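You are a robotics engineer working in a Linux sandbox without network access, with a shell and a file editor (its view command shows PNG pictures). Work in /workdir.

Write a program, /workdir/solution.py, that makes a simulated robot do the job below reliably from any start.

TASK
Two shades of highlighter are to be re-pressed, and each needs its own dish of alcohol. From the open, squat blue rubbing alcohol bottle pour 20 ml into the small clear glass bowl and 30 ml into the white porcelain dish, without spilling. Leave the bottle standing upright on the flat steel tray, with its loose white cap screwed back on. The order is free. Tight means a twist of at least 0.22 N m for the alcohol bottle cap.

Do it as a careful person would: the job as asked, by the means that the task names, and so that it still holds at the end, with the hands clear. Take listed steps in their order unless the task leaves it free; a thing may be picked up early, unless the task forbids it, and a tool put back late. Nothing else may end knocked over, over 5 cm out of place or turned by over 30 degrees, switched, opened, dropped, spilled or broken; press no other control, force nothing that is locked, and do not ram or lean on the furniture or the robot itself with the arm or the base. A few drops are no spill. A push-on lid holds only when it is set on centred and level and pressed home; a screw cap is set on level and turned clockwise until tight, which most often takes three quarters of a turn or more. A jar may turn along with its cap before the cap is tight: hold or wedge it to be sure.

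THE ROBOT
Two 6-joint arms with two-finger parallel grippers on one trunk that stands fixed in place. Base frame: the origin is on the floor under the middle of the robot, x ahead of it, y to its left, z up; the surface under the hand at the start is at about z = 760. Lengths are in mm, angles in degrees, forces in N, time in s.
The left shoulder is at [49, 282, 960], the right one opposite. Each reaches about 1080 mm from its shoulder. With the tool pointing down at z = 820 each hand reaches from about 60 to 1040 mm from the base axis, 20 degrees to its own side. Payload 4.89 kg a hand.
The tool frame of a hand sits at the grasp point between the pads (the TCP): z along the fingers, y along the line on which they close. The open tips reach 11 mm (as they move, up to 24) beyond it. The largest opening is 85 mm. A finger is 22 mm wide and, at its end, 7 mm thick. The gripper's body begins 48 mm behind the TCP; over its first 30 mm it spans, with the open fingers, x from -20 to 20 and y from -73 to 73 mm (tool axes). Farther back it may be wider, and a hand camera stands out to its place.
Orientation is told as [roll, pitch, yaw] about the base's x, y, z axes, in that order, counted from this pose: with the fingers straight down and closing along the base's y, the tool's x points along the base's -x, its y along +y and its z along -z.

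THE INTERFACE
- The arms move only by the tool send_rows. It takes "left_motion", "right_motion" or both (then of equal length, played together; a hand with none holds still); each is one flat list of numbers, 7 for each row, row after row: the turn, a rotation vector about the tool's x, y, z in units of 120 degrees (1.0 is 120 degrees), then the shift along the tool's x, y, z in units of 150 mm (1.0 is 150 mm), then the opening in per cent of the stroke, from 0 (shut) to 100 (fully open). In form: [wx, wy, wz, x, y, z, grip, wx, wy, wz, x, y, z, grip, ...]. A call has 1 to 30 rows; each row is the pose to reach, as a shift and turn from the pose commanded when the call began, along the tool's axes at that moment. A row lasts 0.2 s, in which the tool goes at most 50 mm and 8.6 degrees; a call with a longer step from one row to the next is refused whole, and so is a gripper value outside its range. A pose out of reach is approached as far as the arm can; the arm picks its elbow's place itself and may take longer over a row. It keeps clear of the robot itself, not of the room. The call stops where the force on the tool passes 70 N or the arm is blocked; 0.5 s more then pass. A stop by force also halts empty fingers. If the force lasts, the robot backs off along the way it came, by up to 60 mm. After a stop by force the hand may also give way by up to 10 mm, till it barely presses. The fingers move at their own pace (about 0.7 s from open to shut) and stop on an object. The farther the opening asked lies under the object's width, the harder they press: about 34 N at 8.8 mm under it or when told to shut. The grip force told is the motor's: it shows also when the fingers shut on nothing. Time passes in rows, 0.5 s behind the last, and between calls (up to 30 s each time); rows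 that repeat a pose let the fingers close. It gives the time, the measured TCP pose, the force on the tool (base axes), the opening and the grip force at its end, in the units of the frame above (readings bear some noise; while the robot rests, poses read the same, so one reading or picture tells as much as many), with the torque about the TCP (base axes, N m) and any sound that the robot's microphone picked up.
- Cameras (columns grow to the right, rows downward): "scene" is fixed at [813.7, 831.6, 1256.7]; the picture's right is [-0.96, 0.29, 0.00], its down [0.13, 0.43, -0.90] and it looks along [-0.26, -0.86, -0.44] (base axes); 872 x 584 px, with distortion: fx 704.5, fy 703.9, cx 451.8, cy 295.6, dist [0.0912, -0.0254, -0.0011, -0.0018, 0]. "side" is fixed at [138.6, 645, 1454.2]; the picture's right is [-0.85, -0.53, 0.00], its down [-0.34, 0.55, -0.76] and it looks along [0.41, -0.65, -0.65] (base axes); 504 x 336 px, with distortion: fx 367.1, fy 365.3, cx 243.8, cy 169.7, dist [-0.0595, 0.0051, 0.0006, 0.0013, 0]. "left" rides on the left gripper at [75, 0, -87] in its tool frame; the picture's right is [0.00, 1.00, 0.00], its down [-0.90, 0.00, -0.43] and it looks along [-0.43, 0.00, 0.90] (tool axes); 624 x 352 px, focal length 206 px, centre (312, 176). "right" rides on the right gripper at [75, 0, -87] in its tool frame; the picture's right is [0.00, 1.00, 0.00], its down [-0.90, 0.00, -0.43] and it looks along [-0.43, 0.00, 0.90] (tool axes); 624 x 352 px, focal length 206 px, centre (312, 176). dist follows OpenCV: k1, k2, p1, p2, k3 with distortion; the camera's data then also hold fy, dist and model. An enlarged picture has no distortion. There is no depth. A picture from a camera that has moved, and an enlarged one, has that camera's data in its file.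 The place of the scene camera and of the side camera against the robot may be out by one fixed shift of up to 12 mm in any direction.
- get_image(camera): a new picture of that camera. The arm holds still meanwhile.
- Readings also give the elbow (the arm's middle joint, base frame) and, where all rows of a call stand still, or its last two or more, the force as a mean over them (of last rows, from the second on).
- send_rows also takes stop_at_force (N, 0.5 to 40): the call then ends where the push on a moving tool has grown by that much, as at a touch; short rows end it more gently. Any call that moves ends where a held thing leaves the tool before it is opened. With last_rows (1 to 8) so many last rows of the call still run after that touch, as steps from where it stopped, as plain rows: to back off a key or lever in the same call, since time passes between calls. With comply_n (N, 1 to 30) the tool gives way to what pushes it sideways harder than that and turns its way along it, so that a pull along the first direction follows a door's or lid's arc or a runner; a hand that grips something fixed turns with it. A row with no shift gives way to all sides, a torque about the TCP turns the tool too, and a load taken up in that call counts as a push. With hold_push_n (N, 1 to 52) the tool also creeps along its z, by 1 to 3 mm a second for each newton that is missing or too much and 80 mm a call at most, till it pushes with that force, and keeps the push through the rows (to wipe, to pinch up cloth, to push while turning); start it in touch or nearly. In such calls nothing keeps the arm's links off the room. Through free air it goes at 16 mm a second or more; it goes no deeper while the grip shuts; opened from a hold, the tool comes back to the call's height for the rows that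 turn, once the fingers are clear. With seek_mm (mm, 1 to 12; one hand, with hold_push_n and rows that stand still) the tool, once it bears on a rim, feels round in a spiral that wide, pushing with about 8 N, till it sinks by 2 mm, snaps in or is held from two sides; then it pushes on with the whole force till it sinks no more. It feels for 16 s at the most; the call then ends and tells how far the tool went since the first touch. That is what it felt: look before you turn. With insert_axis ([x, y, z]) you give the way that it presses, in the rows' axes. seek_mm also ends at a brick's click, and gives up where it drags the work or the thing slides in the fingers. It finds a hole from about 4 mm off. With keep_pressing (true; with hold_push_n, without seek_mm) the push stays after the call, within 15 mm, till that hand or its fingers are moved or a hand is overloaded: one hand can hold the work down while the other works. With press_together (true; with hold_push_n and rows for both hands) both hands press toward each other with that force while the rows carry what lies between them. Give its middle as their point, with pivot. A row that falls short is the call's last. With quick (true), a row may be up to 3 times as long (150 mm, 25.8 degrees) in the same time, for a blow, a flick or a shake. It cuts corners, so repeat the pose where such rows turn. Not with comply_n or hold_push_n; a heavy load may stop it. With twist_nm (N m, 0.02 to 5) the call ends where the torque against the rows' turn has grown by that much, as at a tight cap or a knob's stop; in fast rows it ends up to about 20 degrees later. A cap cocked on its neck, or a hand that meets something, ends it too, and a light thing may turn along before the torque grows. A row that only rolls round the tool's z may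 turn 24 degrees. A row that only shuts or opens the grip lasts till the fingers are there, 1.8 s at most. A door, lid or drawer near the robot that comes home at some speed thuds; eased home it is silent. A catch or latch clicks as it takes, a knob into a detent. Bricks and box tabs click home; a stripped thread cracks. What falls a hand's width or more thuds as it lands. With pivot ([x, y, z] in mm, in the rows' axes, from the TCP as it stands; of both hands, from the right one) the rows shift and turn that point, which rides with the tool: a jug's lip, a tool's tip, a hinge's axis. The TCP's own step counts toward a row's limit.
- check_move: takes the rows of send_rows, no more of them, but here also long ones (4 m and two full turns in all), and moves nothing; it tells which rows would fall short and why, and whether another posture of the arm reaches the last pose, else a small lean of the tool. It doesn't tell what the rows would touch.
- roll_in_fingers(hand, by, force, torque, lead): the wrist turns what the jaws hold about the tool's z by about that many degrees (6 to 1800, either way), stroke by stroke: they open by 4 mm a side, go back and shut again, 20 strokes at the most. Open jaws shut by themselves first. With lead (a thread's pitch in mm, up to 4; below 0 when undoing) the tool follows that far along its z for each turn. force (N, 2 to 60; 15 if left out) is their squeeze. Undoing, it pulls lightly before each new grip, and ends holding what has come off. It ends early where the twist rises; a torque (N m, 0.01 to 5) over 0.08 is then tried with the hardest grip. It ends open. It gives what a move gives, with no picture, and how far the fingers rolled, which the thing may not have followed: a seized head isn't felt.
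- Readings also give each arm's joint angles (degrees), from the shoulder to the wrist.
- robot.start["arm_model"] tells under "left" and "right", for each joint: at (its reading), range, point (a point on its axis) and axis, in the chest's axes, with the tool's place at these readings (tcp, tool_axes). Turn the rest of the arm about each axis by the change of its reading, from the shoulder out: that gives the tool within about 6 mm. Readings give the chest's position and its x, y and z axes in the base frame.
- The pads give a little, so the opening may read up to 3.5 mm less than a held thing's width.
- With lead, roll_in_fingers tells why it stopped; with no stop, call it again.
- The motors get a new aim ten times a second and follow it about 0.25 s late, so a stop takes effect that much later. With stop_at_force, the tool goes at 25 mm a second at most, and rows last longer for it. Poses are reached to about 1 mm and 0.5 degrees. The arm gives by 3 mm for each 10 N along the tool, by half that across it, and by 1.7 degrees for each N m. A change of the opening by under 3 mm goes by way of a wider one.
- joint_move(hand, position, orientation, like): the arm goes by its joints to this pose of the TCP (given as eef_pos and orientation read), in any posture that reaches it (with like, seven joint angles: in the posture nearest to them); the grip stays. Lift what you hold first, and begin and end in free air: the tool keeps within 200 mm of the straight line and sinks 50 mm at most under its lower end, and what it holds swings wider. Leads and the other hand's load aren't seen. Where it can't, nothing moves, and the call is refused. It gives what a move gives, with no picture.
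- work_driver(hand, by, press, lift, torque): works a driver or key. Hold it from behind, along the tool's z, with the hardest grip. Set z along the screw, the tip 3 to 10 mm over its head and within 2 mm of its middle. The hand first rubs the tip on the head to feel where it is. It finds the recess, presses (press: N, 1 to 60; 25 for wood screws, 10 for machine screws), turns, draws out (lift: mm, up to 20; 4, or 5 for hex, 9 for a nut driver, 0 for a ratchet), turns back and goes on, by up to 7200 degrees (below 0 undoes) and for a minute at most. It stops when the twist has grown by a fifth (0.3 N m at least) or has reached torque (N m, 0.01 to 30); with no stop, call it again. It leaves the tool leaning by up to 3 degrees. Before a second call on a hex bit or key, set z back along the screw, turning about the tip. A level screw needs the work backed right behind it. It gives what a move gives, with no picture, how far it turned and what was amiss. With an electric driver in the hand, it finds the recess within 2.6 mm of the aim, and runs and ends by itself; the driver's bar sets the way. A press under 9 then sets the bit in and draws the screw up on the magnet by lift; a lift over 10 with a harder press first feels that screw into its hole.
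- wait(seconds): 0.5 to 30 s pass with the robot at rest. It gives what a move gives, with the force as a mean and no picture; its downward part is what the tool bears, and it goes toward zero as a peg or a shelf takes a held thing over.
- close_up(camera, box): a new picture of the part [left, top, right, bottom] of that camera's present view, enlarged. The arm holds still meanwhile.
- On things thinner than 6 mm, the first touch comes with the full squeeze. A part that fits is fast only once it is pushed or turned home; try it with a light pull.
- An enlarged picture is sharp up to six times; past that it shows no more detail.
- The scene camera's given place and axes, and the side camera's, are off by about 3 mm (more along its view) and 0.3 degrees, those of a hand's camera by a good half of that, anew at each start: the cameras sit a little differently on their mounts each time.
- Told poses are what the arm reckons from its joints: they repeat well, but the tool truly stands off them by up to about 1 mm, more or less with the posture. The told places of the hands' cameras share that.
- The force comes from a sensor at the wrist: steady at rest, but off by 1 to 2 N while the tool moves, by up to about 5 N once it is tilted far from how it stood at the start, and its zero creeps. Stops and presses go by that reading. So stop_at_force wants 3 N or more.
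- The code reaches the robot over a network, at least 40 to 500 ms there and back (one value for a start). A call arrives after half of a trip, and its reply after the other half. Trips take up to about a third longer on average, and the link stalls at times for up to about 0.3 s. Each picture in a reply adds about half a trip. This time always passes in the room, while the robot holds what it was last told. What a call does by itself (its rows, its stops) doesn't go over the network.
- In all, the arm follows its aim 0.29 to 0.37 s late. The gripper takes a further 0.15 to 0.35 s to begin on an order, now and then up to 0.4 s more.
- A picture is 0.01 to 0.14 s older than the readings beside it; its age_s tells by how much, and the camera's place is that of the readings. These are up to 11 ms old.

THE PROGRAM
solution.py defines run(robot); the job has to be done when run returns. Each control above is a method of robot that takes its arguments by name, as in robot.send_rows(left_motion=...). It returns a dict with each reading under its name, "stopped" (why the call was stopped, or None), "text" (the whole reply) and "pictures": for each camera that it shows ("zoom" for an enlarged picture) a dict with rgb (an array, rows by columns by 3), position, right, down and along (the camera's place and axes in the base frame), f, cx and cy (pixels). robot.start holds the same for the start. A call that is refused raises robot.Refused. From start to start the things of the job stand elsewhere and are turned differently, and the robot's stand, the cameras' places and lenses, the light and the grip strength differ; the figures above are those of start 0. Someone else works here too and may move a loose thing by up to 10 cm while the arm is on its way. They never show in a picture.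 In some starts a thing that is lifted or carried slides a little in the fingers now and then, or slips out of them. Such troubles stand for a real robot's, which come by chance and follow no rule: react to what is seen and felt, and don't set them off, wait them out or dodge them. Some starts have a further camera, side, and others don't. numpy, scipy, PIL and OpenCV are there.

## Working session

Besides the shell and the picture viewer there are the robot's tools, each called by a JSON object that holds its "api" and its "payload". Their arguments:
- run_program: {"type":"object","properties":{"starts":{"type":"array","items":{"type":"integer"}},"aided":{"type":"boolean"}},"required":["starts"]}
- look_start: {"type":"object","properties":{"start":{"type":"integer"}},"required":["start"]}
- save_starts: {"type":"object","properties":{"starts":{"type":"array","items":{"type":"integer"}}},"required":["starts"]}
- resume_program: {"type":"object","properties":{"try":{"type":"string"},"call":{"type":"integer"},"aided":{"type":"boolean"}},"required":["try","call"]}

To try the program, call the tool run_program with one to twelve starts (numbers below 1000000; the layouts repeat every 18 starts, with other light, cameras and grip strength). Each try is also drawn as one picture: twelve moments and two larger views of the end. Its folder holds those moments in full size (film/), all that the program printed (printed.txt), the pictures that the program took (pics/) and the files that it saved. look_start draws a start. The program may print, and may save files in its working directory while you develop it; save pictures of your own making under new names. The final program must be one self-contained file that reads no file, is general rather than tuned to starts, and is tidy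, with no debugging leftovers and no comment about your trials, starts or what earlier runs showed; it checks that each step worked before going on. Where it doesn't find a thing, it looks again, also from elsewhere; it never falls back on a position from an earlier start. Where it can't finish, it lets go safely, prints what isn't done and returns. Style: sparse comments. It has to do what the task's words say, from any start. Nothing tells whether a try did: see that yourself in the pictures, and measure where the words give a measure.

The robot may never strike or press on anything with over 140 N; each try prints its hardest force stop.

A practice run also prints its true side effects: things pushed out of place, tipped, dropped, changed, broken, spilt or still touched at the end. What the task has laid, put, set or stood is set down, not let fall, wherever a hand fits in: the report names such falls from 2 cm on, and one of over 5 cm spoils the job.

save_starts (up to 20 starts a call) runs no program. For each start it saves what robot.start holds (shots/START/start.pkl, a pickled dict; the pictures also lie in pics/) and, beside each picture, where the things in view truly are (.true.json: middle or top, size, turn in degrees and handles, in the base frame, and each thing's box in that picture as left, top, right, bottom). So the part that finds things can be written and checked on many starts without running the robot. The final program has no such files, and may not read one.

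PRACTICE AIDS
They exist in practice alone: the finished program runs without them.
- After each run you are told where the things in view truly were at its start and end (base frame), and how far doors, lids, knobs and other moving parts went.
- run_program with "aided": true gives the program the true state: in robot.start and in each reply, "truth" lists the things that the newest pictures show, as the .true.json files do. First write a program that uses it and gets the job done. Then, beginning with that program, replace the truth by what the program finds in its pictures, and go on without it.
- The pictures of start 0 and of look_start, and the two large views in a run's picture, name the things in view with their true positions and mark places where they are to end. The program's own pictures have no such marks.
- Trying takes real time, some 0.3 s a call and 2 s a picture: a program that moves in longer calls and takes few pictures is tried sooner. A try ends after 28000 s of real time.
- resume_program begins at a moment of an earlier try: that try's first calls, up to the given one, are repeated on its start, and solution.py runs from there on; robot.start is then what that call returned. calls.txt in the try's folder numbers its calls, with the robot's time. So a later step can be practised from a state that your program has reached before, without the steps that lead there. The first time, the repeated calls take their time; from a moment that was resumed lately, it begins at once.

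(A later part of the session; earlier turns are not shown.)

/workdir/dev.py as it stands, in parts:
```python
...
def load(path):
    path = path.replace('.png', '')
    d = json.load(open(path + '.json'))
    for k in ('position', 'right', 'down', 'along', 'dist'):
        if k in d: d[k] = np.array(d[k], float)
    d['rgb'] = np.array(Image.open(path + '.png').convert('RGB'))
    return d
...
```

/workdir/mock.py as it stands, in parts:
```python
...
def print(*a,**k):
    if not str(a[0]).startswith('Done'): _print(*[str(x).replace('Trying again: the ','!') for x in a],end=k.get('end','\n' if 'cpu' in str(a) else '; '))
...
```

View /workdir/tmp/a.png

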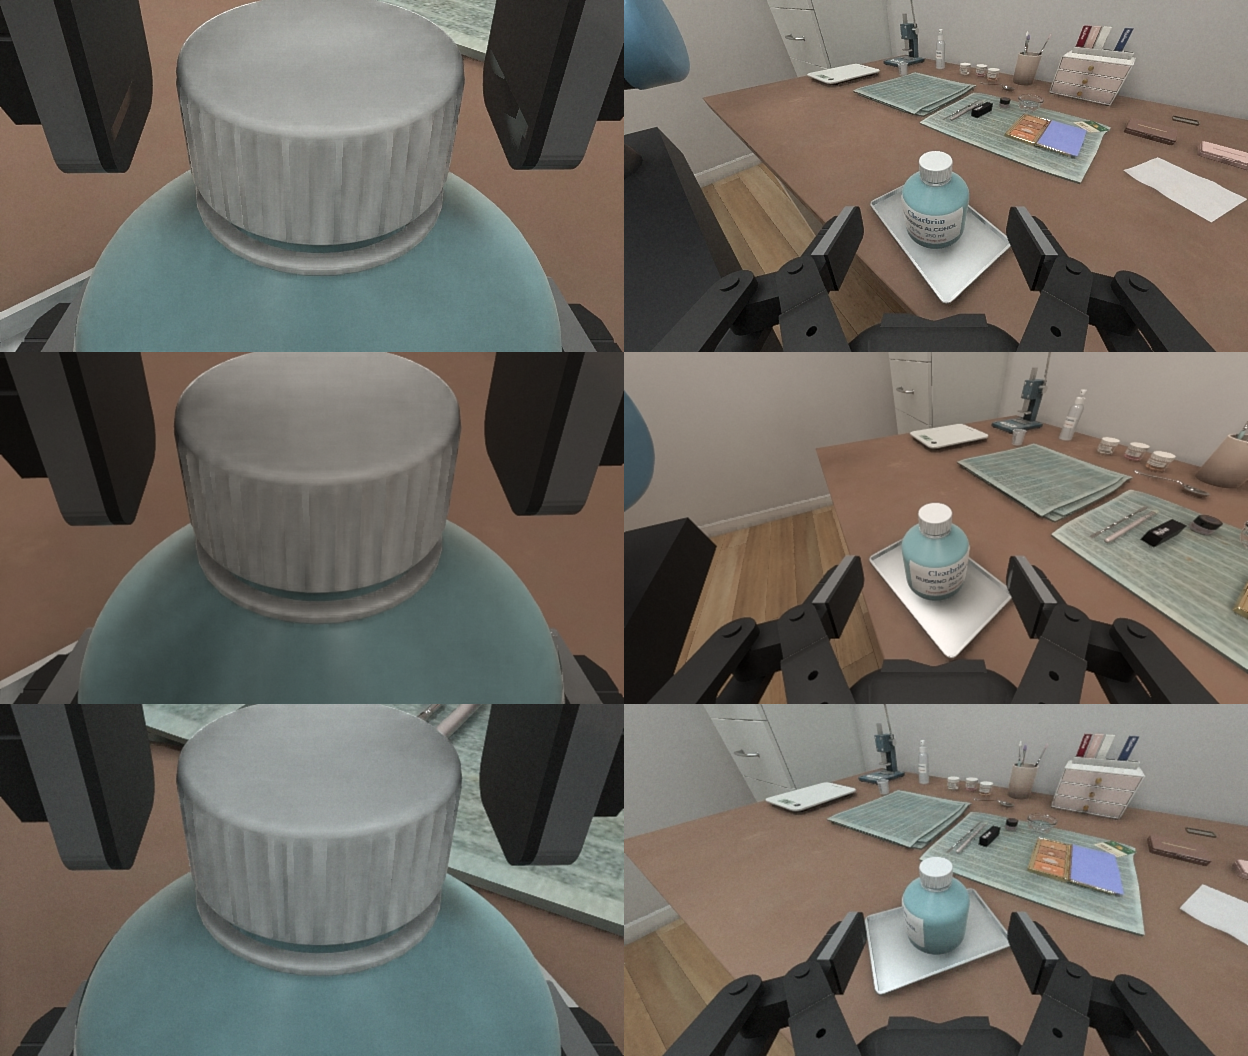

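```bash
cd /workdir && cmp solution.py old/final_024.py && echo same
```

```text
same
```

{"api": "run_program", "payload": {"starts": [72,73,74,75,76,78,79,80,123457,500003,777011,999998]}}

```text
start 72: the program ran to its end; ended at 324 s after 138 calls; force stops 0; side effects: none; picture: runs/025_start72/film.png
truly, at the start (base frame, mm): rubbing alcohol bottle middle [410.0, -42.0, 811.0], turned -65.0 degrees; small glass bowl middle [895.0, 199.0, 781.0], turned -90.0 degrees; porcelain mixing dish middle [470.0, -202.0, 775.0], turned 113.0 degrees; drying tray top [571.0, 307.0, 761.0], turned 79.0 degrees; drying tray middle [571.0, 307.0, 764.0], turned 79.0 degrees; lipstick cap middle [785.0, 285.0, 775.0], turned 86.0 degrees; alcohol bottle cap middle [510.0, -20.0, 768.0], turned -90.0 degrees; silicone applicator brush middle [792.0, 319.0, 769.0], turned 0.0 degrees; makeup spatula middle [786.0, 335.0, 767.0], turned -1.0 degrees; lipstick middle [819.0, 282.0, 775.0], turned 86.0 degrees; peach highlighter pan middle [742.0, 154.0, 771.0], turned -87.0 degrees; pan tamper middle [800.0, -245.0, 789.0], turned -75.0 degrees; ribbed hand towel middle [798.0, 200.0, 763.0], its own corners [[655.0, 373.0, 763.0], [665.0, 24.0, 763.0], [924.0, 12.0, 763.0], [920.0, 383.0, 763.0]], 100% lying open; pigment pot lid middle [878.0, 260.0, 781.0], turned -90.0 degrees; copper highlighter pan middle [773.0, 156.0, 771.0], turned -87.0 degrees; face cloth middle [810.0, 535.0, 773.0], its own corners [[673.0, 675.0, 768.0], [677.0, 411.0, 767.0], [943.0, 413.0, 775.0], [940.0, 659.0, 775.0]], 100% lying open
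truly, at the end (base frame, mm): rubbing alcohol bottle middle [573.0, 309.0, 813.0], turned -25.0 degrees; small glass bowl middle [895.0, 199.0, 781.0], turned -90.0 degrees; porcelain mixing dish middle [470.0, -202.0, 775.0], turned 113.0 degrees; drying tray top [571.0, 307.0, 761.0], turned 79.0 degrees
truly, parts that move: palette lid turns from 0 (shut) to 180 (open) degrees: 180 at the start, 180 to 180 on the way, 180 at the end; compact lid turns from 0 (shut) to 110 (open) degrees: -0 at the start, -0 to -0 on the way, -0 at the end; compact lid turns from 0 (shut) to 110 (open) degrees: 110 at the start, 110 to 110 on the way, 110 at the end; compact lid turns from 0 (shut) to 110 (open) degrees: -0 at the start, -0 to -0 on the way, -0 at the end; digital scale tare button slides from 0 (shut) to 2 (open) mm: -0 at the start, -0 to -0 on the way, -0 at the end
Done: the dish holds about 28.8 ml
Done: the bowl holds about 19.7 ml
Done: the cap is tight at 0.39 N m
Done: the bottle stands on the tray

start 73: the program ran to its end; ended at 316 s after 143 calls; force stops 0; side effects: none; picture: runs/025_start73/film.png
truly, at the start (base frame, mm): rubbing alcohol bottle middle [538.0, 73.0, 811.0], turned -76.0 degrees; small glass bowl middle [945.0, 149.0, 781.0], turned -90.0 degrees; porcelain mixing dish middle [648.0, -382.0, 775.0], turned -71.0 degrees; drying tray top [498.0, 381.0, 761.0], turned -91.0 degrees; alcohol bottle cap middle [560.0, -70.0, 768.0], turned -90.0 degrees; drying tray middle [498.0, 381.0, 764.0], turned -91.0 degrees; pan tamper middle [850.0, -295.0, 789.0], turned -75.0 degrees; paper towel middle [823.0, -155.0, 761.0], its own corners [[802.0, -77.0, 764.0], [747.0, -183.0, 760.0], [845.0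, -233.0, 760.0], [899.0, -127.0, 761.0]], 100% lying open
truly, at the end (base frame, mm): rubbing alcohol bottle middle [497.0, 380.0, 813.0], turned -30.0 degrees; small glass bowl middle [945.0, 149.0, 781.0], turned -90.0 degrees; porcelain mixing dish middle [648.0, -382.0, 775.0], turned -71.0 degrees; drying tray top [498.0, 381.0, 761.0], turned -91.0 degrees
truly, parts that move: palette lid turns from 0 (shut) to 180 (open) degrees: 180 at the start, 180 to 180 on the way, 180 at the end; compact lid turns from 0 (shut) to 110 (open) degrees: -0 at the start, -0 to -0 on the way, -0 at the end; compact lid turns from 0 (shut) to 110 (open) degrees: -0 at the start, -0 to -0 on the way, -0 at the end; digital scale tare button slides from 0 (shut) to 2 (open) mm: -0 at the start, -0 to -0 on the way, -0 at the end; compact lid turns from 0 (shut) to 110 (open) degrees: 110 at the start, 110 to 110 on the way, 110 at the end; dial turns from 0 (shut) to 355 (open) degrees: 0 at the start, 0 to 0 on the way, 0 at the end; desk fan vanes turns from 0 (shut) to 180 (open) degrees: 0 at the start, 0 to 0 on the way, 0 at the end; compact lid turns from 0 (shut) to 110 (open) degrees: 110 at the start, 110 to 110 on the way, 110 at the end
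Done: the dish holds about 28.9 ml
Done: the bowl holds about 21.1 ml
Done: the cap is tight at 0.38 N m
Done: the bottle stands on the tray

start 74: the program ran to its end; ended at 284 s after 140 calls; force stops 0; side effects: none; picture: runs/025_start74/film.png
truly, at the start (base frame, mm): rubbing alcohol bottle middle [557.0, 29.0, 811.0], turned -72.0 degrees; small glass bowl middle [945.0, 149.0, 781.0], turned -90.0 degrees; porcelain mixing dish middle [617.0, -284.0, 775.0], turned -124.0 degrees; drying tray top [597.0, 420.0, 761.0], turned 62.0 degrees; alcohol bottle cap middle [560.0, -70.0, 768.0], turned -90.0 degrees; drying tray middle [597.0, 420.0, 764.0], turned 62.0 degrees
truly, at the end (base frame, mm): rubbing alcohol bottle middle [597.0, 421.0, 813.0], turned -18.0 degrees; small glass bowl middle [945.0, 149.0, 781.0], turned -90.0 degrees; porcelain mixing dish middle [617.0, -284.0, 775.0], turned -124.0 degrees; drying tray top [597.0, 420.0, 761.0], turned 62.0 degrees
truly, parts that move: palette lid turns from 0 (shut) to 180 (open) degrees: 180 at the start, 180 to 180 on the way, 180 at the end; compact lid turns from 0 (shut) to 110 (open) degrees: -0 at the start, -0 to -0 on the way, -0 at the end; compact lid turns from 0 (shut) to 110 (open) degrees: -0 at the start, -0 to -0 on the way, -0 at the end; compact lid turns from 0 (shut) to 110 (open) degrees: -0 at the start, -0 to -0 on the way, -0 at the end; compact lid turns from 0 (shut) to 110 (open) degrees: 110 at the start, 110 to 110 on the way, 110 at the end; dial turns from 0 (shut) to 355 (open) degrees: 0 at the start, 0 to 0 on the way, 0 at the end; desk fan vanes turns from 0 (shut) to 180 (open) degrees: 0 at the start, 0 to 0 on the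 way, 0 at the end; digital scale tare button slides from 0 (shut) to 2 (open) mm: -0 at the start, -0 to -0 on the way, -0 at the end
Done: the dish holds about 30.8 ml
Done: the bowl holds about 21.3 ml
Done: the cap is tight at 0.42 N m
Done: the bottle stands on the tray

start 75: the program ran to its end; ended at 297 s after 140 calls; force stops 0; side effects: none; picture: runs/025_start75/film.png
truly, at the start (base frame, mm): rubbing alcohol bottle middle [646.0, 4.0, 811.0], turned 130.0 degrees; small glass bowl middle [945.0, 150.0, 781.0], turned -90.0 degrees; porcelain mixing dish middle [547.0, -187.0, 775.0], turned -14.0 degrees; drying tray top [562.0, 228.0, 761.0], turned 72.0 degrees; alcohol bottle cap middle [560.0, -70.0, 768.0], turned -90.0 degrees; drying tray middle [562.0, 228.0, 764.0], turned 72.0 degrees; makeup spatula middle [835.0, 285.0, 767.0], turned -1.0 degrees; silicone applicator brush middle [842.0, 269.0, 769.0], turned 0.0 degrees; lipstick cap middle [835.0, 235.0, 775.0], turned 86.0 degrees; lipstick middle [869.0, 233.0, 775.0], turned 86.0 degrees
truly, at the end (base frame, mm): rubbing alcohol bottle middle [562.0, 228.0, 813.0], turned 176.0 degrees; small glass bowl middle [945.0, 150.0, 781.0], turned -90.0 degrees; porcelain mixing dish middle [547.0, -187.0, 775.0], turned -14.0 degrees; drying tray top [562.0, 228.0, 761.0], turned 72.0 degrees
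truly, parts that move: palette lid turns from 0 (shut) to 180 (open) degrees: 180 at the start, 180 to 180 on the way, 180 at the end; compact lid turns from 0 (shut) to 110 (open) degrees: -0 at the start, -0 to -0 on the way, -0 at the end; compact lid turns from 0 (shut) to 110 (open) degrees: -0 at the start, -0 to -0 on the way, -0 at the end; digital scale tare button slides from 0 (shut) to 2 (open) mm: -0 at the start, -0 to -0 on the way, -0 at the end; dial turns from 0 (shut) to 355 (open) degrees: 0 at the start, 0 to 0 on the way, 0 at the end
Done: the dish holds about 28.9 ml
Done: the bowl holds about 20.6 ml
Done: the cap is tight at 0.42 N m
Done: the bottle stands on the tray

start 76: the program ran to its end; ended at 309 s after 137 calls; force stops 0; side effects: none; picture: runs/025_start76/film.png
truly, at the start (base frame, mm): rubbing alcohol bottle middle [416.0, -97.0, 811.0], turned 36.0 degrees; small glass bowl middle [895.0, 99.0, 781.0], turned -90.0 degrees; porcelain mixing dish middle [496.0, -265.0, 775.0], turned -107.0 degrees; drying tray top [452.0, 194.0, 761.0], turned -171.0 degrees; drying tray middle [452.0, 194.0, 764.0], turned -171.0 degrees; lipstick cap middle [785.0, 185.0, 775.0], turned 86.0 degrees; alcohol bottle cap middle [510.0, -120.0, 768.0], turned -90.0 degrees; silicone applicator brush middle [792.0, 219.0, 769.0], turned 0.0 degrees; peach highlighter pan middle [742.0, 54.0, 771.0], turned -87.0 degrees; makeup spatula middle [786.0, 235.0, 767.0], turned -1.0 degrees; lipstick middle [819.0, 182.0, 775.0], turned 86.0 degrees; copper highlighter pan middle [773.0, 56.0, 771.0], turned -87.0 degrees; ribbed hand towel middle [798.0, 100.0, 763.0], its own corners [[655.0, 273.0, 763.0],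 [665.0, -76.0, 763.0], [924.0, -88.0, 763.0], [920.0, 283.0, 763.0]], 100% lying open; highlighter palette middle [788.0, 57.0, 770.0], turned -87.0 degrees; bronze highlighter pan middle [803.0, 58.0, 771.0], turned -87.0 degrees; sticky note middle [766.0, -16.0, 773.0], its own corners [[728.0, 19.0, 774.0], [731.0, -54.0, 772.0], [804.0, -51.0, 772.0], [801.0, 23.0, 774.0]], 100% lying open
truly, at the end (base frame, mm): rubbing alcohol bottle middle [453.0, 196.0, 813.0], turned 86.0 degrees; small glass bowl middle [895.0, 99.0, 781.0], turned -90.0 degrees; porcelain mixing dish middle [496.0, -265.0, 775.0], turned -107.0 degrees; drying tray top [452.0, 194.0, 761.0], turned -171.0 degrees
truly, parts that move: palette lid turns from 0 (shut) to 180 (open) degrees: 180 at the start, 180 to 180 on the way, 180 at the end; compact lid turns from 0 (shut) to 110 (open) degrees: -0 at the start, -0 to -0 on the way, -0 at the end; compact lid turns from 0 (shut) to 110 (open) degrees: -0 at the start, -0 to -0 on the way, -0 at the end; digital scale tare button slides from 0 (shut) to 2 (open) mm: -0 at the start, -0 to -0 on the way, -0 at the end; dial turns from 0 (shut) to 355 (open) degrees: 0 at the start, 0 to 0 on the way, 0 at the end
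Done: the dish holds about 30.1 ml
Done: the bowl holds about 19.4 ml
Done: the cap is tight at 0.40 N m
Done: the bottle stands on the tray

start 78: the program ran to its end; ended at 343 s after 143 calls; force stops 0; side effects: none; picture: runs/025_start78/film.png
truly, at the start (base frame, mm): rubbing alcohol bottle middle [371.0, 0.0, 811.0], turned -174.0 degrees; small glass bowl middle [845.0, 49.0, 781.0], turned -90.0 degrees; porcelain mixing dish middle [369.0, -179.0, 775.0], turned -33.0 degrees; drying tray top [477.0, 343.0, 761.0], turned 97.0 degrees; alcohol bottle cap middle [460.0, -170.0, 768.0], turned -90.0 degrees; face cloth middle [760.0, 385.0, 773.0], its own corners [[623.0, 525.0, 768.0], [627.0, 261.0, 767.0], [893.0, 263.0, 775.0], [890.0, 509.0, 775.0]], 100% lying open; face cloth middle [780.0, 372.0, 768.0], its own corners [[641.0, 503.0, 768.0], [659.0, 242.0, 769.0], [925.0, 256.0, 768.0], [909.0, 502.0, 768.0]], 100% lying open; makeup spatula middle [735.0, 185.0, 767.0], turned -1.0 degrees; face cloth middle [767.0, 374.0, 763.0], its own corners [[626.0, 504.0, 763.0], [640.0, 242.0, 763.0], [911.0, 258.0, 763.0], [898.0, 504.0, 763.0]], 100% lying open; silicone applicator brush middle [742.0, 169.0, 769.0], turned 0.0 degrees; lipstick cap middle [735.0, 135.0, 775.0], turned 86.0 degrees; lipstick middle [769.0, 132.0, 775.0], turned 86.0 degrees; sticky note middle [716.0, -66.0, 773.0], its own corners [[678.0, -31.0, 774.0], [681.0, -104.0, 772.0], [754.0, -101.0, 772.0], [751.0, -27.0, 774.0]], 100% lying open; paper towel middle [723.0, -255.0, 761.0], its own corners [[702.0, -177.0, 764.0], [647.0, -283.0, 760.0], [745.0, -333.0, 760.0], [799.0, -227.0, 761.0]], 100% lying open; pigment pot lid middle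 [828.0, 110.0, 781.0], turned -90.0 degrees; drying tray middle [477.0, 343.0, 764.0], turned 97.0 degrees
truly, at the end (base frame, mm): rubbing alcohol bottle middle [475.0, 345.0, 813.0], turned -105.0 degrees; small glass bowl middle [845.0, 49.0, 781.0], turned -90.0 degrees; porcelain mixing dish middle [369.0, -179.0, 775.0], turned -33.0 degrees; drying tray top [477.0, 343.0, 761.0], turned 97.0 degrees; sponge middle [640.0, -650.0, 776.0]
truly, parts that move: palette lid turns from 0 (shut) to 180 (open) degrees: 180 at the start, 180 to 180 on the way, 180 at the end; compact lid turns from 0 (shut) to 110 (open) degrees: -0 at the start, -0 to -0 on the way, -0 at the end; digital scale tare button slides from 0 (shut) to 2 (open) mm: -0 at the start, -0 to -0 on the way, -0 at the end; desk fan vanes turns from 0 (shut) to 180 (open) degrees: 0 at the start, 0 to 0 on the way, 0 at the end; compact lid turns from 0 (shut) to 110 (open) degrees: 110 at the start, 110 to 110 on the way, 110 at the end; compact lid turns from 0 (shut) to 110 (open) degrees: -0 at the start, -0 to -0 on the way, -0 at the end
Done: the dish holds about 30.3 ml
Done: the bowl holds about 21.2 ml
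Done: the cap is tight at 0.41 N m
Done: the bottle stands on the tray

start 79: the program ran to its end; ended at 309 s after 139 calls; force stops 0; side effects: none; picture: runs/025_start79/film.png
truly, at the start (base frame, mm): rubbing alcohol bottle middle [536.0, 125.0, 811.0], turned -52.0 degrees; small glass bowl middle [845.0, 99.0, 781.0], turned -90.0 degrees; porcelain mixing dish middle [490.0, -247.0, 775.0], turned 126.0 degrees; drying tray top [415.0, 410.0, 761.0], turned -22.0 degrees; alcohol bottle cap middle [460.0, -120.0, 768.0], turned -90.0 degrees; face cloth middle [760.0, 435.0, 773.0], its own corners [[623.0, 575.0, 768.0], [627.0, 311.0, 767.0], [893.0, 313.0, 775.0], [890.0, 559.0, 775.0]], 100% lying open; sticky note middle [716.0, -16.0, 773.0], its own corners [[678.0, 19.0, 774.0], [681.0, -54.0, 772.0], [754.0, -51.0, 772.0], [751.0, 23.0, 774.0]], 100% lying open; drying tray middle [415.0, 410.0, 764.0], turned -22.0 degrees; face cloth middle [767.0, 424.0, 763.0], its own corners [[626.0, 554.0, 763.0], [640.0, 292.0, 763.0], [911.0, 308.0, 763.0], [898.0, 554.0, 763.0]], 100% lying open; face cloth middle [780.0, 422.0, 768.0], its own corners [[641.0, 553.0, 768.0], [659.0, 292.0, 769.0], [925.0, 306.0, 768.0], [909.0, 552.0, 768.0]], 100% lying open; palette lid middle [741.0, -8.0, 770.0], turned to 180.0 degrees (shut 0.0, open 180.0); peach highlighter pan middle [692.0, 54.0, 771.0], turned -87.0 degrees; paper towel middle [723.0, -205.0, 761.0], its own corners [[702.0, -127.0, 764.0], [647.0, -233.0, 760.0], [745.0, -283.0, 760.0], [799.0, -177.0, 761.0]], 100% lying open; makeup spatula middle [736.0, 235.0, 767.0], turned -1.0 degrees; sticky note middle [768.0, -13.0, 773.0], its own corners [[729.0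, 21.0, 774.0], [733.0, -52.0, 772.0], [807.0, -47.0, 772.0], [802.0, 26.0, 775.0]], 100% lying open; silicone applicator brush middle [742.0, 219.0, 769.0], turned 0.0 degrees
truly, at the end (base frame, mm): rubbing alcohol bottle middle [412.0, 409.0, 813.0], turned -31.0 degrees; small glass bowl middle [845.0, 99.0, 781.0], turned -90.0 degrees; porcelain mixing dish middle [490.0, -247.0, 775.0], turned 126.0 degrees; drying tray top [415.0, 410.0, 761.0], turned -22.0 degrees
truly, parts that move: palette lid turns from 0 (shut) to 180 (open) degrees: 180 at the start, 180 to 180 on the way, 180 at the end; compact lid turns from 0 (shut) to 110 (open) degrees: -0 at the start, -0 to -0 on the way, -0 at the end; compact lid turns from 0 (shut) to 110 (open) degrees: -0 at the start, -0 to -0 on the way, -0 at the end; compact lid turns from 0 (shut) to 110 (open) degrees: -0 at the start, -0 to -0 on the way, -0 at the end; digital scale tare button slides from 0 (shut) to 2 (open) mm: -0 at the start, -0 to -0 on the way, -0 at the end; dial turns from 0 (shut) to 355 (open) degrees: 0 at the start, 0 to 0 on the way, 0 at the end; desk fan vanes turns from 0 (shut) to 180 (open) degrees: 0 at the start, 0 to 0 on the way, 0 at the end; compact lid turns from 0 (shut) to 110 (open) degrees: 110 at the start, 110 to 110 on the way, 110 at the end
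Done: the dish holds about 30.3 ml
Done: the bowl holds about 19.9 ml
Done: the cap is tight at 0.40 N m
Done: the bottle stands on the tray

start 80: the program ran to its end; ended at 304 s after 142 calls; force stops 0; side effects: none; picture: runs/025_start80/film.png
truly, at the start (base frame, mm): rubbing alcohol bottle middle [591.0, -99.0, 811.0], turned 13.0 degrees; small glass bowl middle [895.0, -1.0, 781.0], turned -90.0 degrees; porcelain mixing dish middle [628.0, -443.0, 775.0], turned -20.0 degrees; drying tray top [516.0, 59.0, 761.0], turned 87.0 degrees; drying tray middle [516.0, 59.0, 764.0], turned 87.0 degrees; pan tamper middle [800.0, -445.0, 789.0], turned -75.0 degrees; lipstick cap middle [785.0, 85.0, 775.0], turned 86.0 degrees; peach highlighter pan middle [742.0, -46.0, 771.0], turned -87.0 degrees; sponge middle [690.0, -700.0, 776.0]; silicone applicator brush middle [792.0, 119.0, 769.0], turned 0.0 degrees; makeup spatula middle [785.0, 135.0, 767.0], turned -1.0 degrees; copper highlighter pan middle [773.0, -44.0, 771.0], turned -87.0 degrees; lipstick middle [819.0, 82.0, 775.0], turned 86.0 degrees; ribbed hand towel middle [798.0, 0.0, 763.0], its own corners [[655.0, 173.0, 763.0], [665.0, -176.0, 763.0], [924.0, -188.0, 763.0], [920.0, 183.0, 763.0]], 100% lying open; highlighter palette middle [788.0, -43.0, 770.0], turned -87.0 degrees; paper towel middle [773.0, -305.0, 761.0], its own corners [[752.0, -227.0, 764.0], [697.0, -333.0, 760.0], [795.0, -383.0, 760.0], [849.0, -277.0, 761.0]], 100% lying open
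truly, at the end (base frame, mm): rubbing alcohol bottle middle [514.0, 61.0, 813.0], turned 44.0 degrees; small glass bowl middle [895.0, -1.0, 781.0], turned -90.0 degrees; porcelain mixing dish middle [628.0, -443.0, 775.0], turned -20.0 degrees; drying tray top [516.0, 59.0, 761.0], turned 87.0 degrees
truly, parts that move: palette lid turns from 0 (shut) to 180 (open) degrees: 180 at the start, 180 to 180 on the way, 180 at the end; compact lid turns from 0 (shut) to 110 (open) degrees: -0 at the start, -0 to -0 on the way, -0 at the end; compact lid turns from 0 (shut) to 110 (open) degrees: 110 at the start, 110 to 110 on the way, 110 at the end; compact lid turns from 0 (shut) to 110 (open) degrees: -0 at the start, -0 to -0 on the way, -0 at the end; compact lid turns from 0 (shut) to 110 (open) degrees: -0 at the start, -0 to -0 on the way, -0 at the end; dial turns from 0 (shut) to 355 (open) degrees: 0 at the start, 0 to 0 on the way, 0 at the end; digital scale tare button slides from 0 (shut) to 2 (open) mm: -0 at the start, -0 to -0 on the way, -0 at the end
Done: the dish holds about 31.7 ml
Done: the bowl holds about 20.4 ml
Done: the cap is tight at 0.42 N m
Done: the bottle stands on the tray

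start 123457: the program ran to its end; ended at 308 s after 155 calls; force stops 0; side effects: none; picture: runs/025_start123457/film.png
truly, at the start (base frame, mm): rubbing alcohol bottle middle [455.0, -306.0, 811.0], turned -102.0 degrees; small glass bowl middle [845.0, 0.0, 781.0], turned -90.0 degrees; porcelain mixing dish middle [586.0, -421.0, 775.0], turned 0.0 degrees; drying tray top [399.0, 151.0, 761.0], turned -33.0 degrees; peach highlighter pan middle [692.0, -45.0, 771.0], turned -87.0 degrees; copper highlighter pan middle [723.0, -44.0, 771.0], turned -87.0 degrees; highlighter palette middle [738.0, -43.0, 770.0], turned -87.0 degrees; lipstick cap middle [735.0, 85.0, 775.0], turned 86.0 degrees; sticky note middle [716.0, -116.0, 773.0], its own corners [[678.0, -81.0, 774.0], [681.0, -154.0, 772.0], [754.0, -151.0, 772.0], [751.0, -77.0, 774.0]], 100% lying open; bronze highlighter pan middle [753.0, -42.0, 771.0], turned -87.0 degrees; ribbed hand towel middle [748.0, 0.0, 763.0], its own corners [[605.0, 173.0, 763.0], [615.0, -176.0, 763.0], [874.0, -188.0, 763.0], [870.0, 184.0, 763.0]], 100% lying open; palette lid middle [741.0, -108.0, 770.0], turned to 180.0 degrees (shut 0.0, open 180.0); silicone applicator brush middle [742.0, 119.0, 769.0], turned 0.0 degrees; lipstick middle [769.0, 83.0, 775.0], turned 86.0 degrees; champagne highlighter pan middle [783.0, -41.0, 771.0], turned -87.0 degrees; makeup spatula middle [735.0, 135.0, 767.0], turned -1.0 degrees
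truly, at the end (base frame, mm): rubbing alcohol bottle middle [400.0, 153.0, 813.0], turned -25.0 degrees; small glass bowl middle [845.0, 0.0, 781.0], turned -90.0 degrees; porcelain mixing dish middle [586.0, -421.0, 775.0], turned 0.0 degrees; drying tray top [399.0, 151.0, 761.0], turned -33.0 degrees
truly, parts that move: palette lid turns from 0 (shut) to 180 (open) degrees: 180 at the start, 180 to 180 on the way, 180 at the end; compact lid turns from 0 (shut) to 110 (open) degrees: -0 at the start, -0 to -0 on the way, -0 at the end; compact lid turns from 0 (shut) to 110 (open) degrees: 110 at the start, 110 to 110 on the way, 110 at the end; compact lid turns from 0 (shut) to 110 (open) degrees: -0 at the start, -0 to -0 on the way, -0 at the end; dial turns from 0 (shut) to 355 (open) degrees: 0 at the start, 0 to 0 on the way, 0 at the end; compact lid turns from 0 (shut) to 110 (open) degrees: -0 at the start, -0 to -0 on the way, -0 at the end
Trying again: the right arm was stopped: stopped in row 6 (right hand): the held thing left the tool; the commanded pose is now the measured one
Done: the dish holds about 30.5 ml
Done: the bowl holds about 19.2 ml
Done: the cap is tight at 0.38 N m
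Done: the bottle stands on the tray

start 500003: the program ran to its end; ended at 320 s after 137 calls; force stops 0; side effects: none; picture: runs/025_start500003/film.png
truly, at the start (base frame, mm): rubbing alcohol bottle middle [360.0, -12.0, 811.0], turned 177.0 degrees; small glass bowl middle [795.0, 99.0, 781.0], turned -90.0 degrees; porcelain mixing dish middle [523.0, -459.0, 775.0], turned -164.0 degrees; drying tray top [490.0, 387.0, 761.0], turned -91.0 degrees; lipstick cap middle [685.0, 185.0, 775.0], turned 86.0 degrees; alcohol bottle cap middle [410.0, -120.0, 768.0], turned -90.0 degrees; silicone applicator brush middle [692.0, 219.0, 769.0], turned 0.0 degrees; makeup spatula middle [686.0, 235.0, 767.0], turned -1.0 degrees; lipstick middle [719.0, 182.0, 775.0], turned 86.0 degrees; peach highlighter pan middle [642.0, 54.0, 771.0], turned -87.0 degrees; paper towel middle [673.0, -205.0, 761.0], its own corners [[652.0, -127.0, 764.0], [597.0, -233.0, 760.0], [695.0, -283.0, 760.0], [749.0, -177.0, 761.0]], 100% lying open; drying tray middle [490.0, 387.0, 764.0], turned -91.0 degrees; pan tamper middle [700.0, -345.0, 789.0], turned -75.0 degrees; copper highlighter pan middle [673.0, 56.0, 771.0], turned -87.0 degrees; ribbed hand towel middle [698.0, 100.0, 763.0], its own corners [[555.0, 273.0, 763.0], [565.0, -76.0, 763.0], [824.0, -88.0, 763.0], [820.0, 283.0, 763.0]], 100% lying open; highlighter palette middle [688.0, 57.0, 770.0], turned -87.0 degrees
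truly, at the end (base frame, mm): rubbing alcohol bottle middle [494.0, 389.0, 813.0], turned -169.0 degrees; small glass bowl middle [795.0, 99.0, 781.0], turned -90.0 degrees; porcelain mixing dish middle [523.0, -459.0, 775.0], turned -164.0 degrees; drying tray top [490.0, 387.0, 761.0], turned -91.0 degrees; sponge middle [590.0, -600.0, 776.0]
truly, parts that move: compact lid turns from 0 (shut) to 110 (open) degrees: -0 at the start, -0 to -0 on the way, -0 at the end; compact lid turns from 0 (shut) to 110 (open) degrees: -0 at the start, -0 to -0 on the way, -0 at the end; compact lid turns from 0 (shut) to 110 (open) degrees: -0 at the start, -0 to -0 on the way, -0 at the end; palette lid turns from 0 (shut) to 180 (open) degrees: 180 at the start, 180 to 180 on the way, 180 at the end; compact lid turns from 0 (shut) to 110 (open) degrees: 110 at the start, 110 to 110 on the way, 110 at the end; desk fan speed dial turns from 0 (shut) to 120 (open) degrees: 0 at the start, 0 to 0 on the way, 0 at the end; dial turns from 0 (shut) to 355 (open) degrees: 0 at the start, 0 to 0 on the way, 0 at the end; digital scale tare button slides from 0 (shut) to 2 (open) mm: -0 at the start, -0 to -0 on the way, -0 at the end
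Done: the dish holds about 30.6 ml
Done: the bowl holds about 19.3 ml
Done: the cap is tight at 0.41 N m
Done: the bottle stands on the tray

start 777011: the program ran to its end; ended at 325 s after 160 calls; force stops 0; side effects: none; picture: runs/025_start777011/film.png
truly, at the start (base frame, mm): rubbing alcohol bottle middle [348.0, -1.0, 811.0], turned -157.0 degrees; small glass bowl middle [795.0, 49.0, 781.0], turned -90.0 degrees; porcelain mixing dish middle [343.0, -251.0, 775.0], turned -111.0 degrees; drying tray top [417.0, 263.0, 761.0], turned -89.0 degrees; face cloth middle [710.0, 385.0, 773.0], its own corners [[573.0, 525.0, 768.0], [577.0, 261.0, 767.0], [843.0, 263.0, 775.0], [840.0, 509.0, 775.0]], 100% lying open; makeup spatula middle [685.0, 185.0, 767.0], turned -1.0 degrees; face cloth middle [730.0, 372.0, 768.0], its own corners [[591.0, 503.0, 768.0], [609.0, 242.0, 769.0], [875.0, 256.0, 768.0], [859.0, 502.0, 768.0]], 100% lying open; silicone applicator brush middle [692.0, 169.0, 769.0], turned 0.0 degrees; face cloth middle [717.0, 374.0, 763.0], its own corners [[576.0, 505.0, 763.0], [590.0, 242.0, 763.0], [861.0, 258.0, 763.0], [848.0, 504.0, 763.0]], 100% lying open; lipstick cap middle [685.0, 135.0, 775.0], turned 86.0 degrees; alcohol bottle cap middle [410.0, -170.0, 768.0], turned -90.0 degrees; lipstick middle [719.0, 132.0, 775.0], turned 86.0 degrees; pigment pot lid middle [778.0, 110.0, 781.0], turned -90.0 degrees; paper towel middle [673.0, -255.0, 761.0], its own corners [[652.0, -177.0, 764.0], [597.0, -283.0, 760.0], [695.0, -333.0, 760.0], [749.0, -227.0, 761.0]], 100% lying open; small pigment pot middle [778.0, 110.0, 774.0], turned -90.0 degrees; drying tray middle [417.0, 263.0, 764.0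], turned -89.0 degrees
truly, at the end (base frame, mm): rubbing alcohol bottle middle [418.0, 265.0, 813.0], turned -92.0 degrees; small glass bowl middle [795.0, 49.0, 781.0], turned -90.0 degrees; porcelain mixing dish middle [343.0, -251.0, 775.0], turned -111.0 degrees; drying tray top [417.0, 263.0, 761.0], turned -89.0 degrees; sponge middle [590.0, -650.0, 776.0]; digital scale tare button middle [579.0, 660.0, 779.0], slid to -0.0 (shut 0.0, open 2.0)
truly, parts that move: palette lid turns from 0 (shut) to 180 (open) degrees: 180 at the start, 180 to 180 on the way, 180 at the end; compact lid turns from 0 (shut) to 110 (open) degrees: -0 at the start, -0 to 110 on the way, 110 at the end; compact lid turns from 0 (shut) to 110 (open) degrees: -0 at the start, -0 to -0 on the way, -0 at the end; compact lid turns from 0 (shut) to 110 (open) degrees: -0 at the start, -0 to -0 on the way, -0 at the end; digital scale tare button slides from 0 (shut) to 2 (open) mm: -0 at the start, -0 to -0 on the way, -0 at the end; dial turns from 0 (shut) to 355 (open) degrees: 0 at the start, 0 to 0 on the way, 0 at the end
Trying again: the left arm was stopped: stopped in row 6 (left hand): the held thing left the tool; the commanded pose is now the measured one
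Done: the dish holds about 29.6 ml
Done: the bowl holds about 19.9 ml
Done: the cap is tight at 0.41 N m
Done: the bottle stands on the tray

start 999998: the program ran to its end; ended at 313 s after 137 calls; force stops 0; side effects: none; picture: runs/025_start999998/film.png
truly, at the start (base frame, mm): rubbing alcohol bottle middle [591.0, -99.0, 811.0], turned 13.0 degrees; small glass bowl middle [895.0, -1.0, 781.0], turned -90.0 degrees; porcelain mixing dish middle [628.0, -443.0, 775.0], turned -20.0 degrees; drying tray top [516.0, 59.0, 761.0], turned 87.0 degrees; drying tray middle [516.0, 59.0, 764.0], turned 87.0 degrees; lipstick cap middle [785.0, 85.0, 775.0], turned 86.0 degrees; peach highlighter pan middle [742.0, -46.0, 771.0], turned -87.0 degrees; silicone applicator brush middle [792.0, 119.0, 769.0], turned 0.0 degrees; makeup spatula middle [785.0, 135.0, 767.0], turned -1.0 degrees; copper highlighter pan middle [773.0, -44.0, 771.0], turned -87.0 degrees; lipstick middle [819.0, 82.0, 775.0], turned 86.0 degrees; ribbed hand towel middle [798.0, 0.0, 763.0], its own corners [[655.0, 173.0, 763.0], [665.0, -176.0, 763.0], [924.0, -188.0, 763.0], [920.0, 183.0, 763.0]], 100% lying open; highlighter palette middle [788.0, -43.0, 770.0], turned -87.0 degrees; pan tamper middle [800.0, -445.0, 789.0], turned -75.0 degrees; bronze highlighter pan middle [803.0, -42.0, 771.0], turned -87.0 degrees; sticky note middle [766.0, -116.0, 773.0], its own corners [[728.0, -81.0, 774.0], [731.0, -154.0, 772.0], [804.0, -151.0, 772.0], [801.0, -77.0, 774.0]], 100% lying open
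truly, at the end (base frame, mm): rubbing alcohol bottle middle [516.0, 61.0, 813.0], turned 35.0 degrees; small glass bowl middle [895.0, -1.0, 781.0], turned -90.0 degrees; porcelain mixing dish middle [628.0, -443.0, 775.0], turned -20.0 degrees; drying tray top [516.0, 59.0, 761.0], turned 87.0 degrees; sponge middle [690.0, -700.0, 776.0]
truly, parts that move: palette lid turns from 0 (shut) to 180 (open) degrees: 180 at the start, 180 to 180 on the way, 180 at the end; compact lid turns from 0 (shut) to 110 (open) degrees: -0 at the start, -0 to -0 on the way, -0 at the end; compact lid turns from 0 (shut) to 110 (open) degrees: 110 at the start, 110 to 110 on the way, 110 at the end; dial turns from 0 (shut) to 355 (open) degrees: 0 at the start, 0 to 0 on the way, 0 at the end; compact lid turns from 0 (shut) to 110 (open) degrees: -0 at the start, -0 to -0 on the way, -0 at the end; compact lid turns from 0 (shut) to 110 (open) degrees: -0 at the start, -0 to -0 on the way, -0 at the end
Done: the dish holds about 30.6 ml
Done: the bowl holds about 20.5 ml
Done: the cap is tight at 0.40 N m
Done: the bottle stands on the tray
```

```bash
cd /workdir; python3 - <<'EOF'
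import cv2,numpy as np,glob,json,re
def tile(f,t):
    a=cv2.resize(cv2.imread(f),(312,176),interpolation=cv2.INTER_AREA); cv2.putText(a,t,(3,13),0,.45,(0,255,255),1); return a
T={72:((470,-202),(895,199)),73:((648,-382),(945,149)),74:((617,-284),(945,149)),75:((547,-187),(945,150)),76:((496,-265),(895,99)),78:((369,-179),(845,49)),79:((490,-247),(845,99)),80:((628,-443),(895,-1)),123457:((586,-421),(845,0)),500003:((523,-459),(795,99)),777011:((343,-251),(795,49)),999998:((628,-443),(895,-1))}
rows=[]
for s,(d,b) in T.items():
    fs=sorted(glob.glob(f'runs/025_start{s}/pics/*.png')); pick={}
    for f in fs:
        if 'zoom' not in f: continue
        j=json.load(open(f[:-3]+'json')); p=np.array(j['position']); R=np.array([j['right'],j['down'],j['along']])
        for k,c in (('dish',(*d,791)),('bowl',(*b,799))):
            v=R@(np.array(c)-p)
            if 0<v[2]<260 and abs(j['cx']+j['f']*v[0]/v[2]-312)<60 and abs(j['cy']+j['f']*v[1]/v[2]-176)<40: pick[k]=f
    rows.append(np.hstack([tile(pick['dish'],f'{s} dish'),tile(pick['bowl'],'bowl'),tile(fs[-1],'end')]))
cv2.imwrite('tmp/a.png',np.hstack([np.vstack(rows[:6]),np.vstack(rows[6:])]))
fs=sorted(glob.glob('runs/025_start777011/film/*.png'))
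cv2.imwrite('tmp/b.png',np.hstack([cv2.resize(cv2.imread(f),None,fx=1.4,fy=1.4,interpolation=cv2.INTER_CUBIC) for f in (fs[0],fs[-1])]))
EOF
for s in 123457 777011; do echo $s; sed -n 29,46p runs/025_start$s/calls.txt | tr '\n' ';'; echo; done
```

```text
123457
29 65.1 s send_rows;30 67.5 s send_rows;31 70.2 s send_rows;32 72.0 s send_rows;33 73.0 s send_rows;34 73.9 s send_rows;35 76.3 s send_rows;36 77.8 s send_rows;37 79.0 s send_rows;38 80.0 s send_rows;39 82.3 s send_rows;40 82.4 s get_image;41 82.6 s close_up;42 85.0 s send_rows;43 85.1 s close_up;44 88.9 s send_rows;45 89.0 s close_up;46 90.5 s send_rows;
777011
29 65.2 s close_up;30 66.8 s send_rows;31 68.7 s send_rows;32 71.7 s send_rows;33 73.7 s send_rows;34 74.6 s send_rows;35 75.6 s send_rows;36 77.8 s send_rows;37 79.4 s send_rows;38 80.6 s send_rows;39 81.6 s send_rows;40 84.0 s send_rows;41 84.1 s get_image;42 84.2 s close_up;43 86.7 s send_rows;44 86.8 s close_up;45 90.6 s send_rows;46 90.7 s close_up;
```

View /workdir/tmp/a.png

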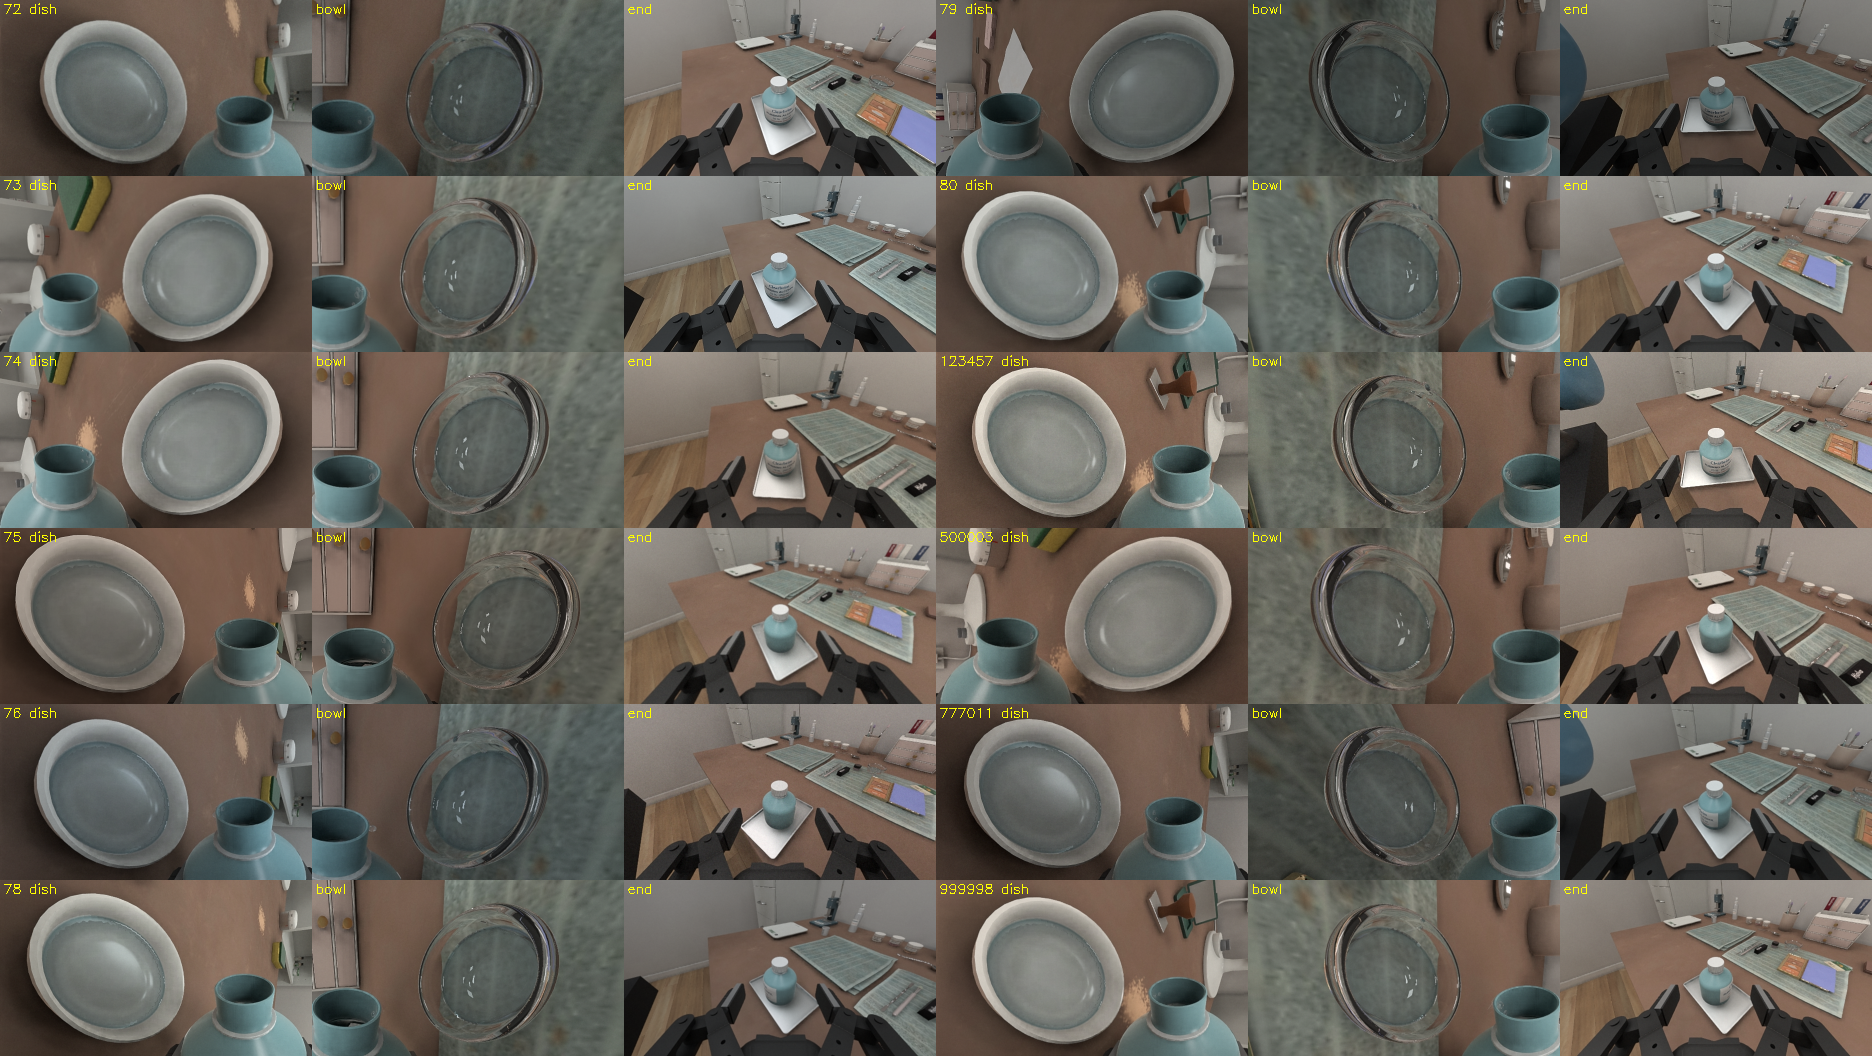

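View /workdir/tmp/b.png

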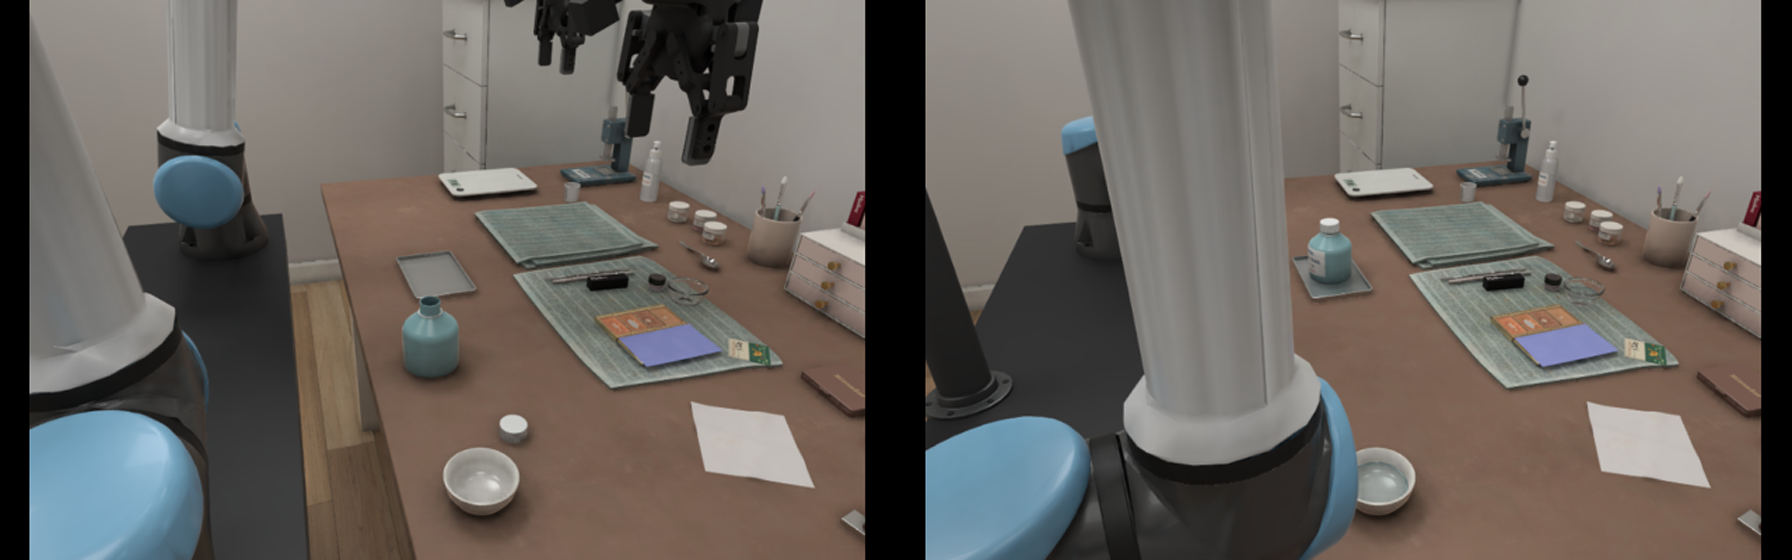

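```bash
cd /workdir && python3 - <<'EOF'
import cv2,numpy as np,glob,json
out=[]
for f in sorted(glob.glob('runs/025_start777011/pics/*.png')):
    j=json.load(open(f[:-3]+'json')); p=np.array(j['position']); R=np.array([j['right'],j['down'],j['along']]); a=cv2.imread(f)
    v=R@(np.array([830,-370,775])-p)
    if v[2]<=0: continue
    u,w=j['cx']+j['f']*v[0]/v[2],j['cy']+j['f']*v[1]/v[2]
    if 5<u<a.shape[1]-5 and 5<w<a.shape[0]-5:
        r=int(130*j['f']/v[2])+4; c=cv2.resize(cv2.getRectSubPix(a,(2*r,2*r),(u,w)),(260,260),interpolation=cv2.INTER_CUBIC); cv2.putText(c,f.split('/')[-1],(3,14),0,.5,(0,255,255),1); out.append(c)
print(len(out)); out=out[:3]+out[3:][-3:]
cv2.imwrite('tmp/a.png',np.hstack(out))
EOF
cmp solution.py old/final_024.py && cmp solution.py runs/025_start72/solution.py && echo "same as run"; grep -nE "open\(|pickle|truth|import os|imwrite" solution.py; grep -n "#" solution.py | grep -v -- "-----"
```

```text
10
same as run
12:# Lengths in mm, angles in degrees, volumes in ml.
18:CROSS_BEAM = (98.0, 905.0)  # a wrist has to stay ahead of this x or above this z
253:# sure: the score from which a thing counts as seen. floor: the lowest the hand goes beside a vessel.
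272:CARRY = TABLE + 185  # height of the mouth on the way
743:# The inside of the vessels: depths under the rim, and the radii there.
767:    PROMPT = 0.56  # the part of the liquid over the lip that one pour lets out
785:# x, y to either side, z and forward lean of the hands while they look over the bench.
787:CAP_GRIP = 27.0  # the TCP over the cap's lower edge
788:ON_COLLAR = 6.0  # the TCP over the mouth when the fingertips meet the bottle's collar
789:SEATED, HOME = 6.0, 13.5  # how much of the neck the cap hides
799:        self.carrier = self.capper = None  # the arms that have the bottle and the cap
805:        self.stood = None  # the bottle's place on the tray
811:    # Finding things
901:    # Getting about
918:    # The bottle
1036:    # Pouring
1086:    # Standing and closing
1144:        # Two grips at right angles centre it in the hand.
1245:            # A cap that binds early and high sits cocked on the thread.
1251:    # When something goes wrong
```

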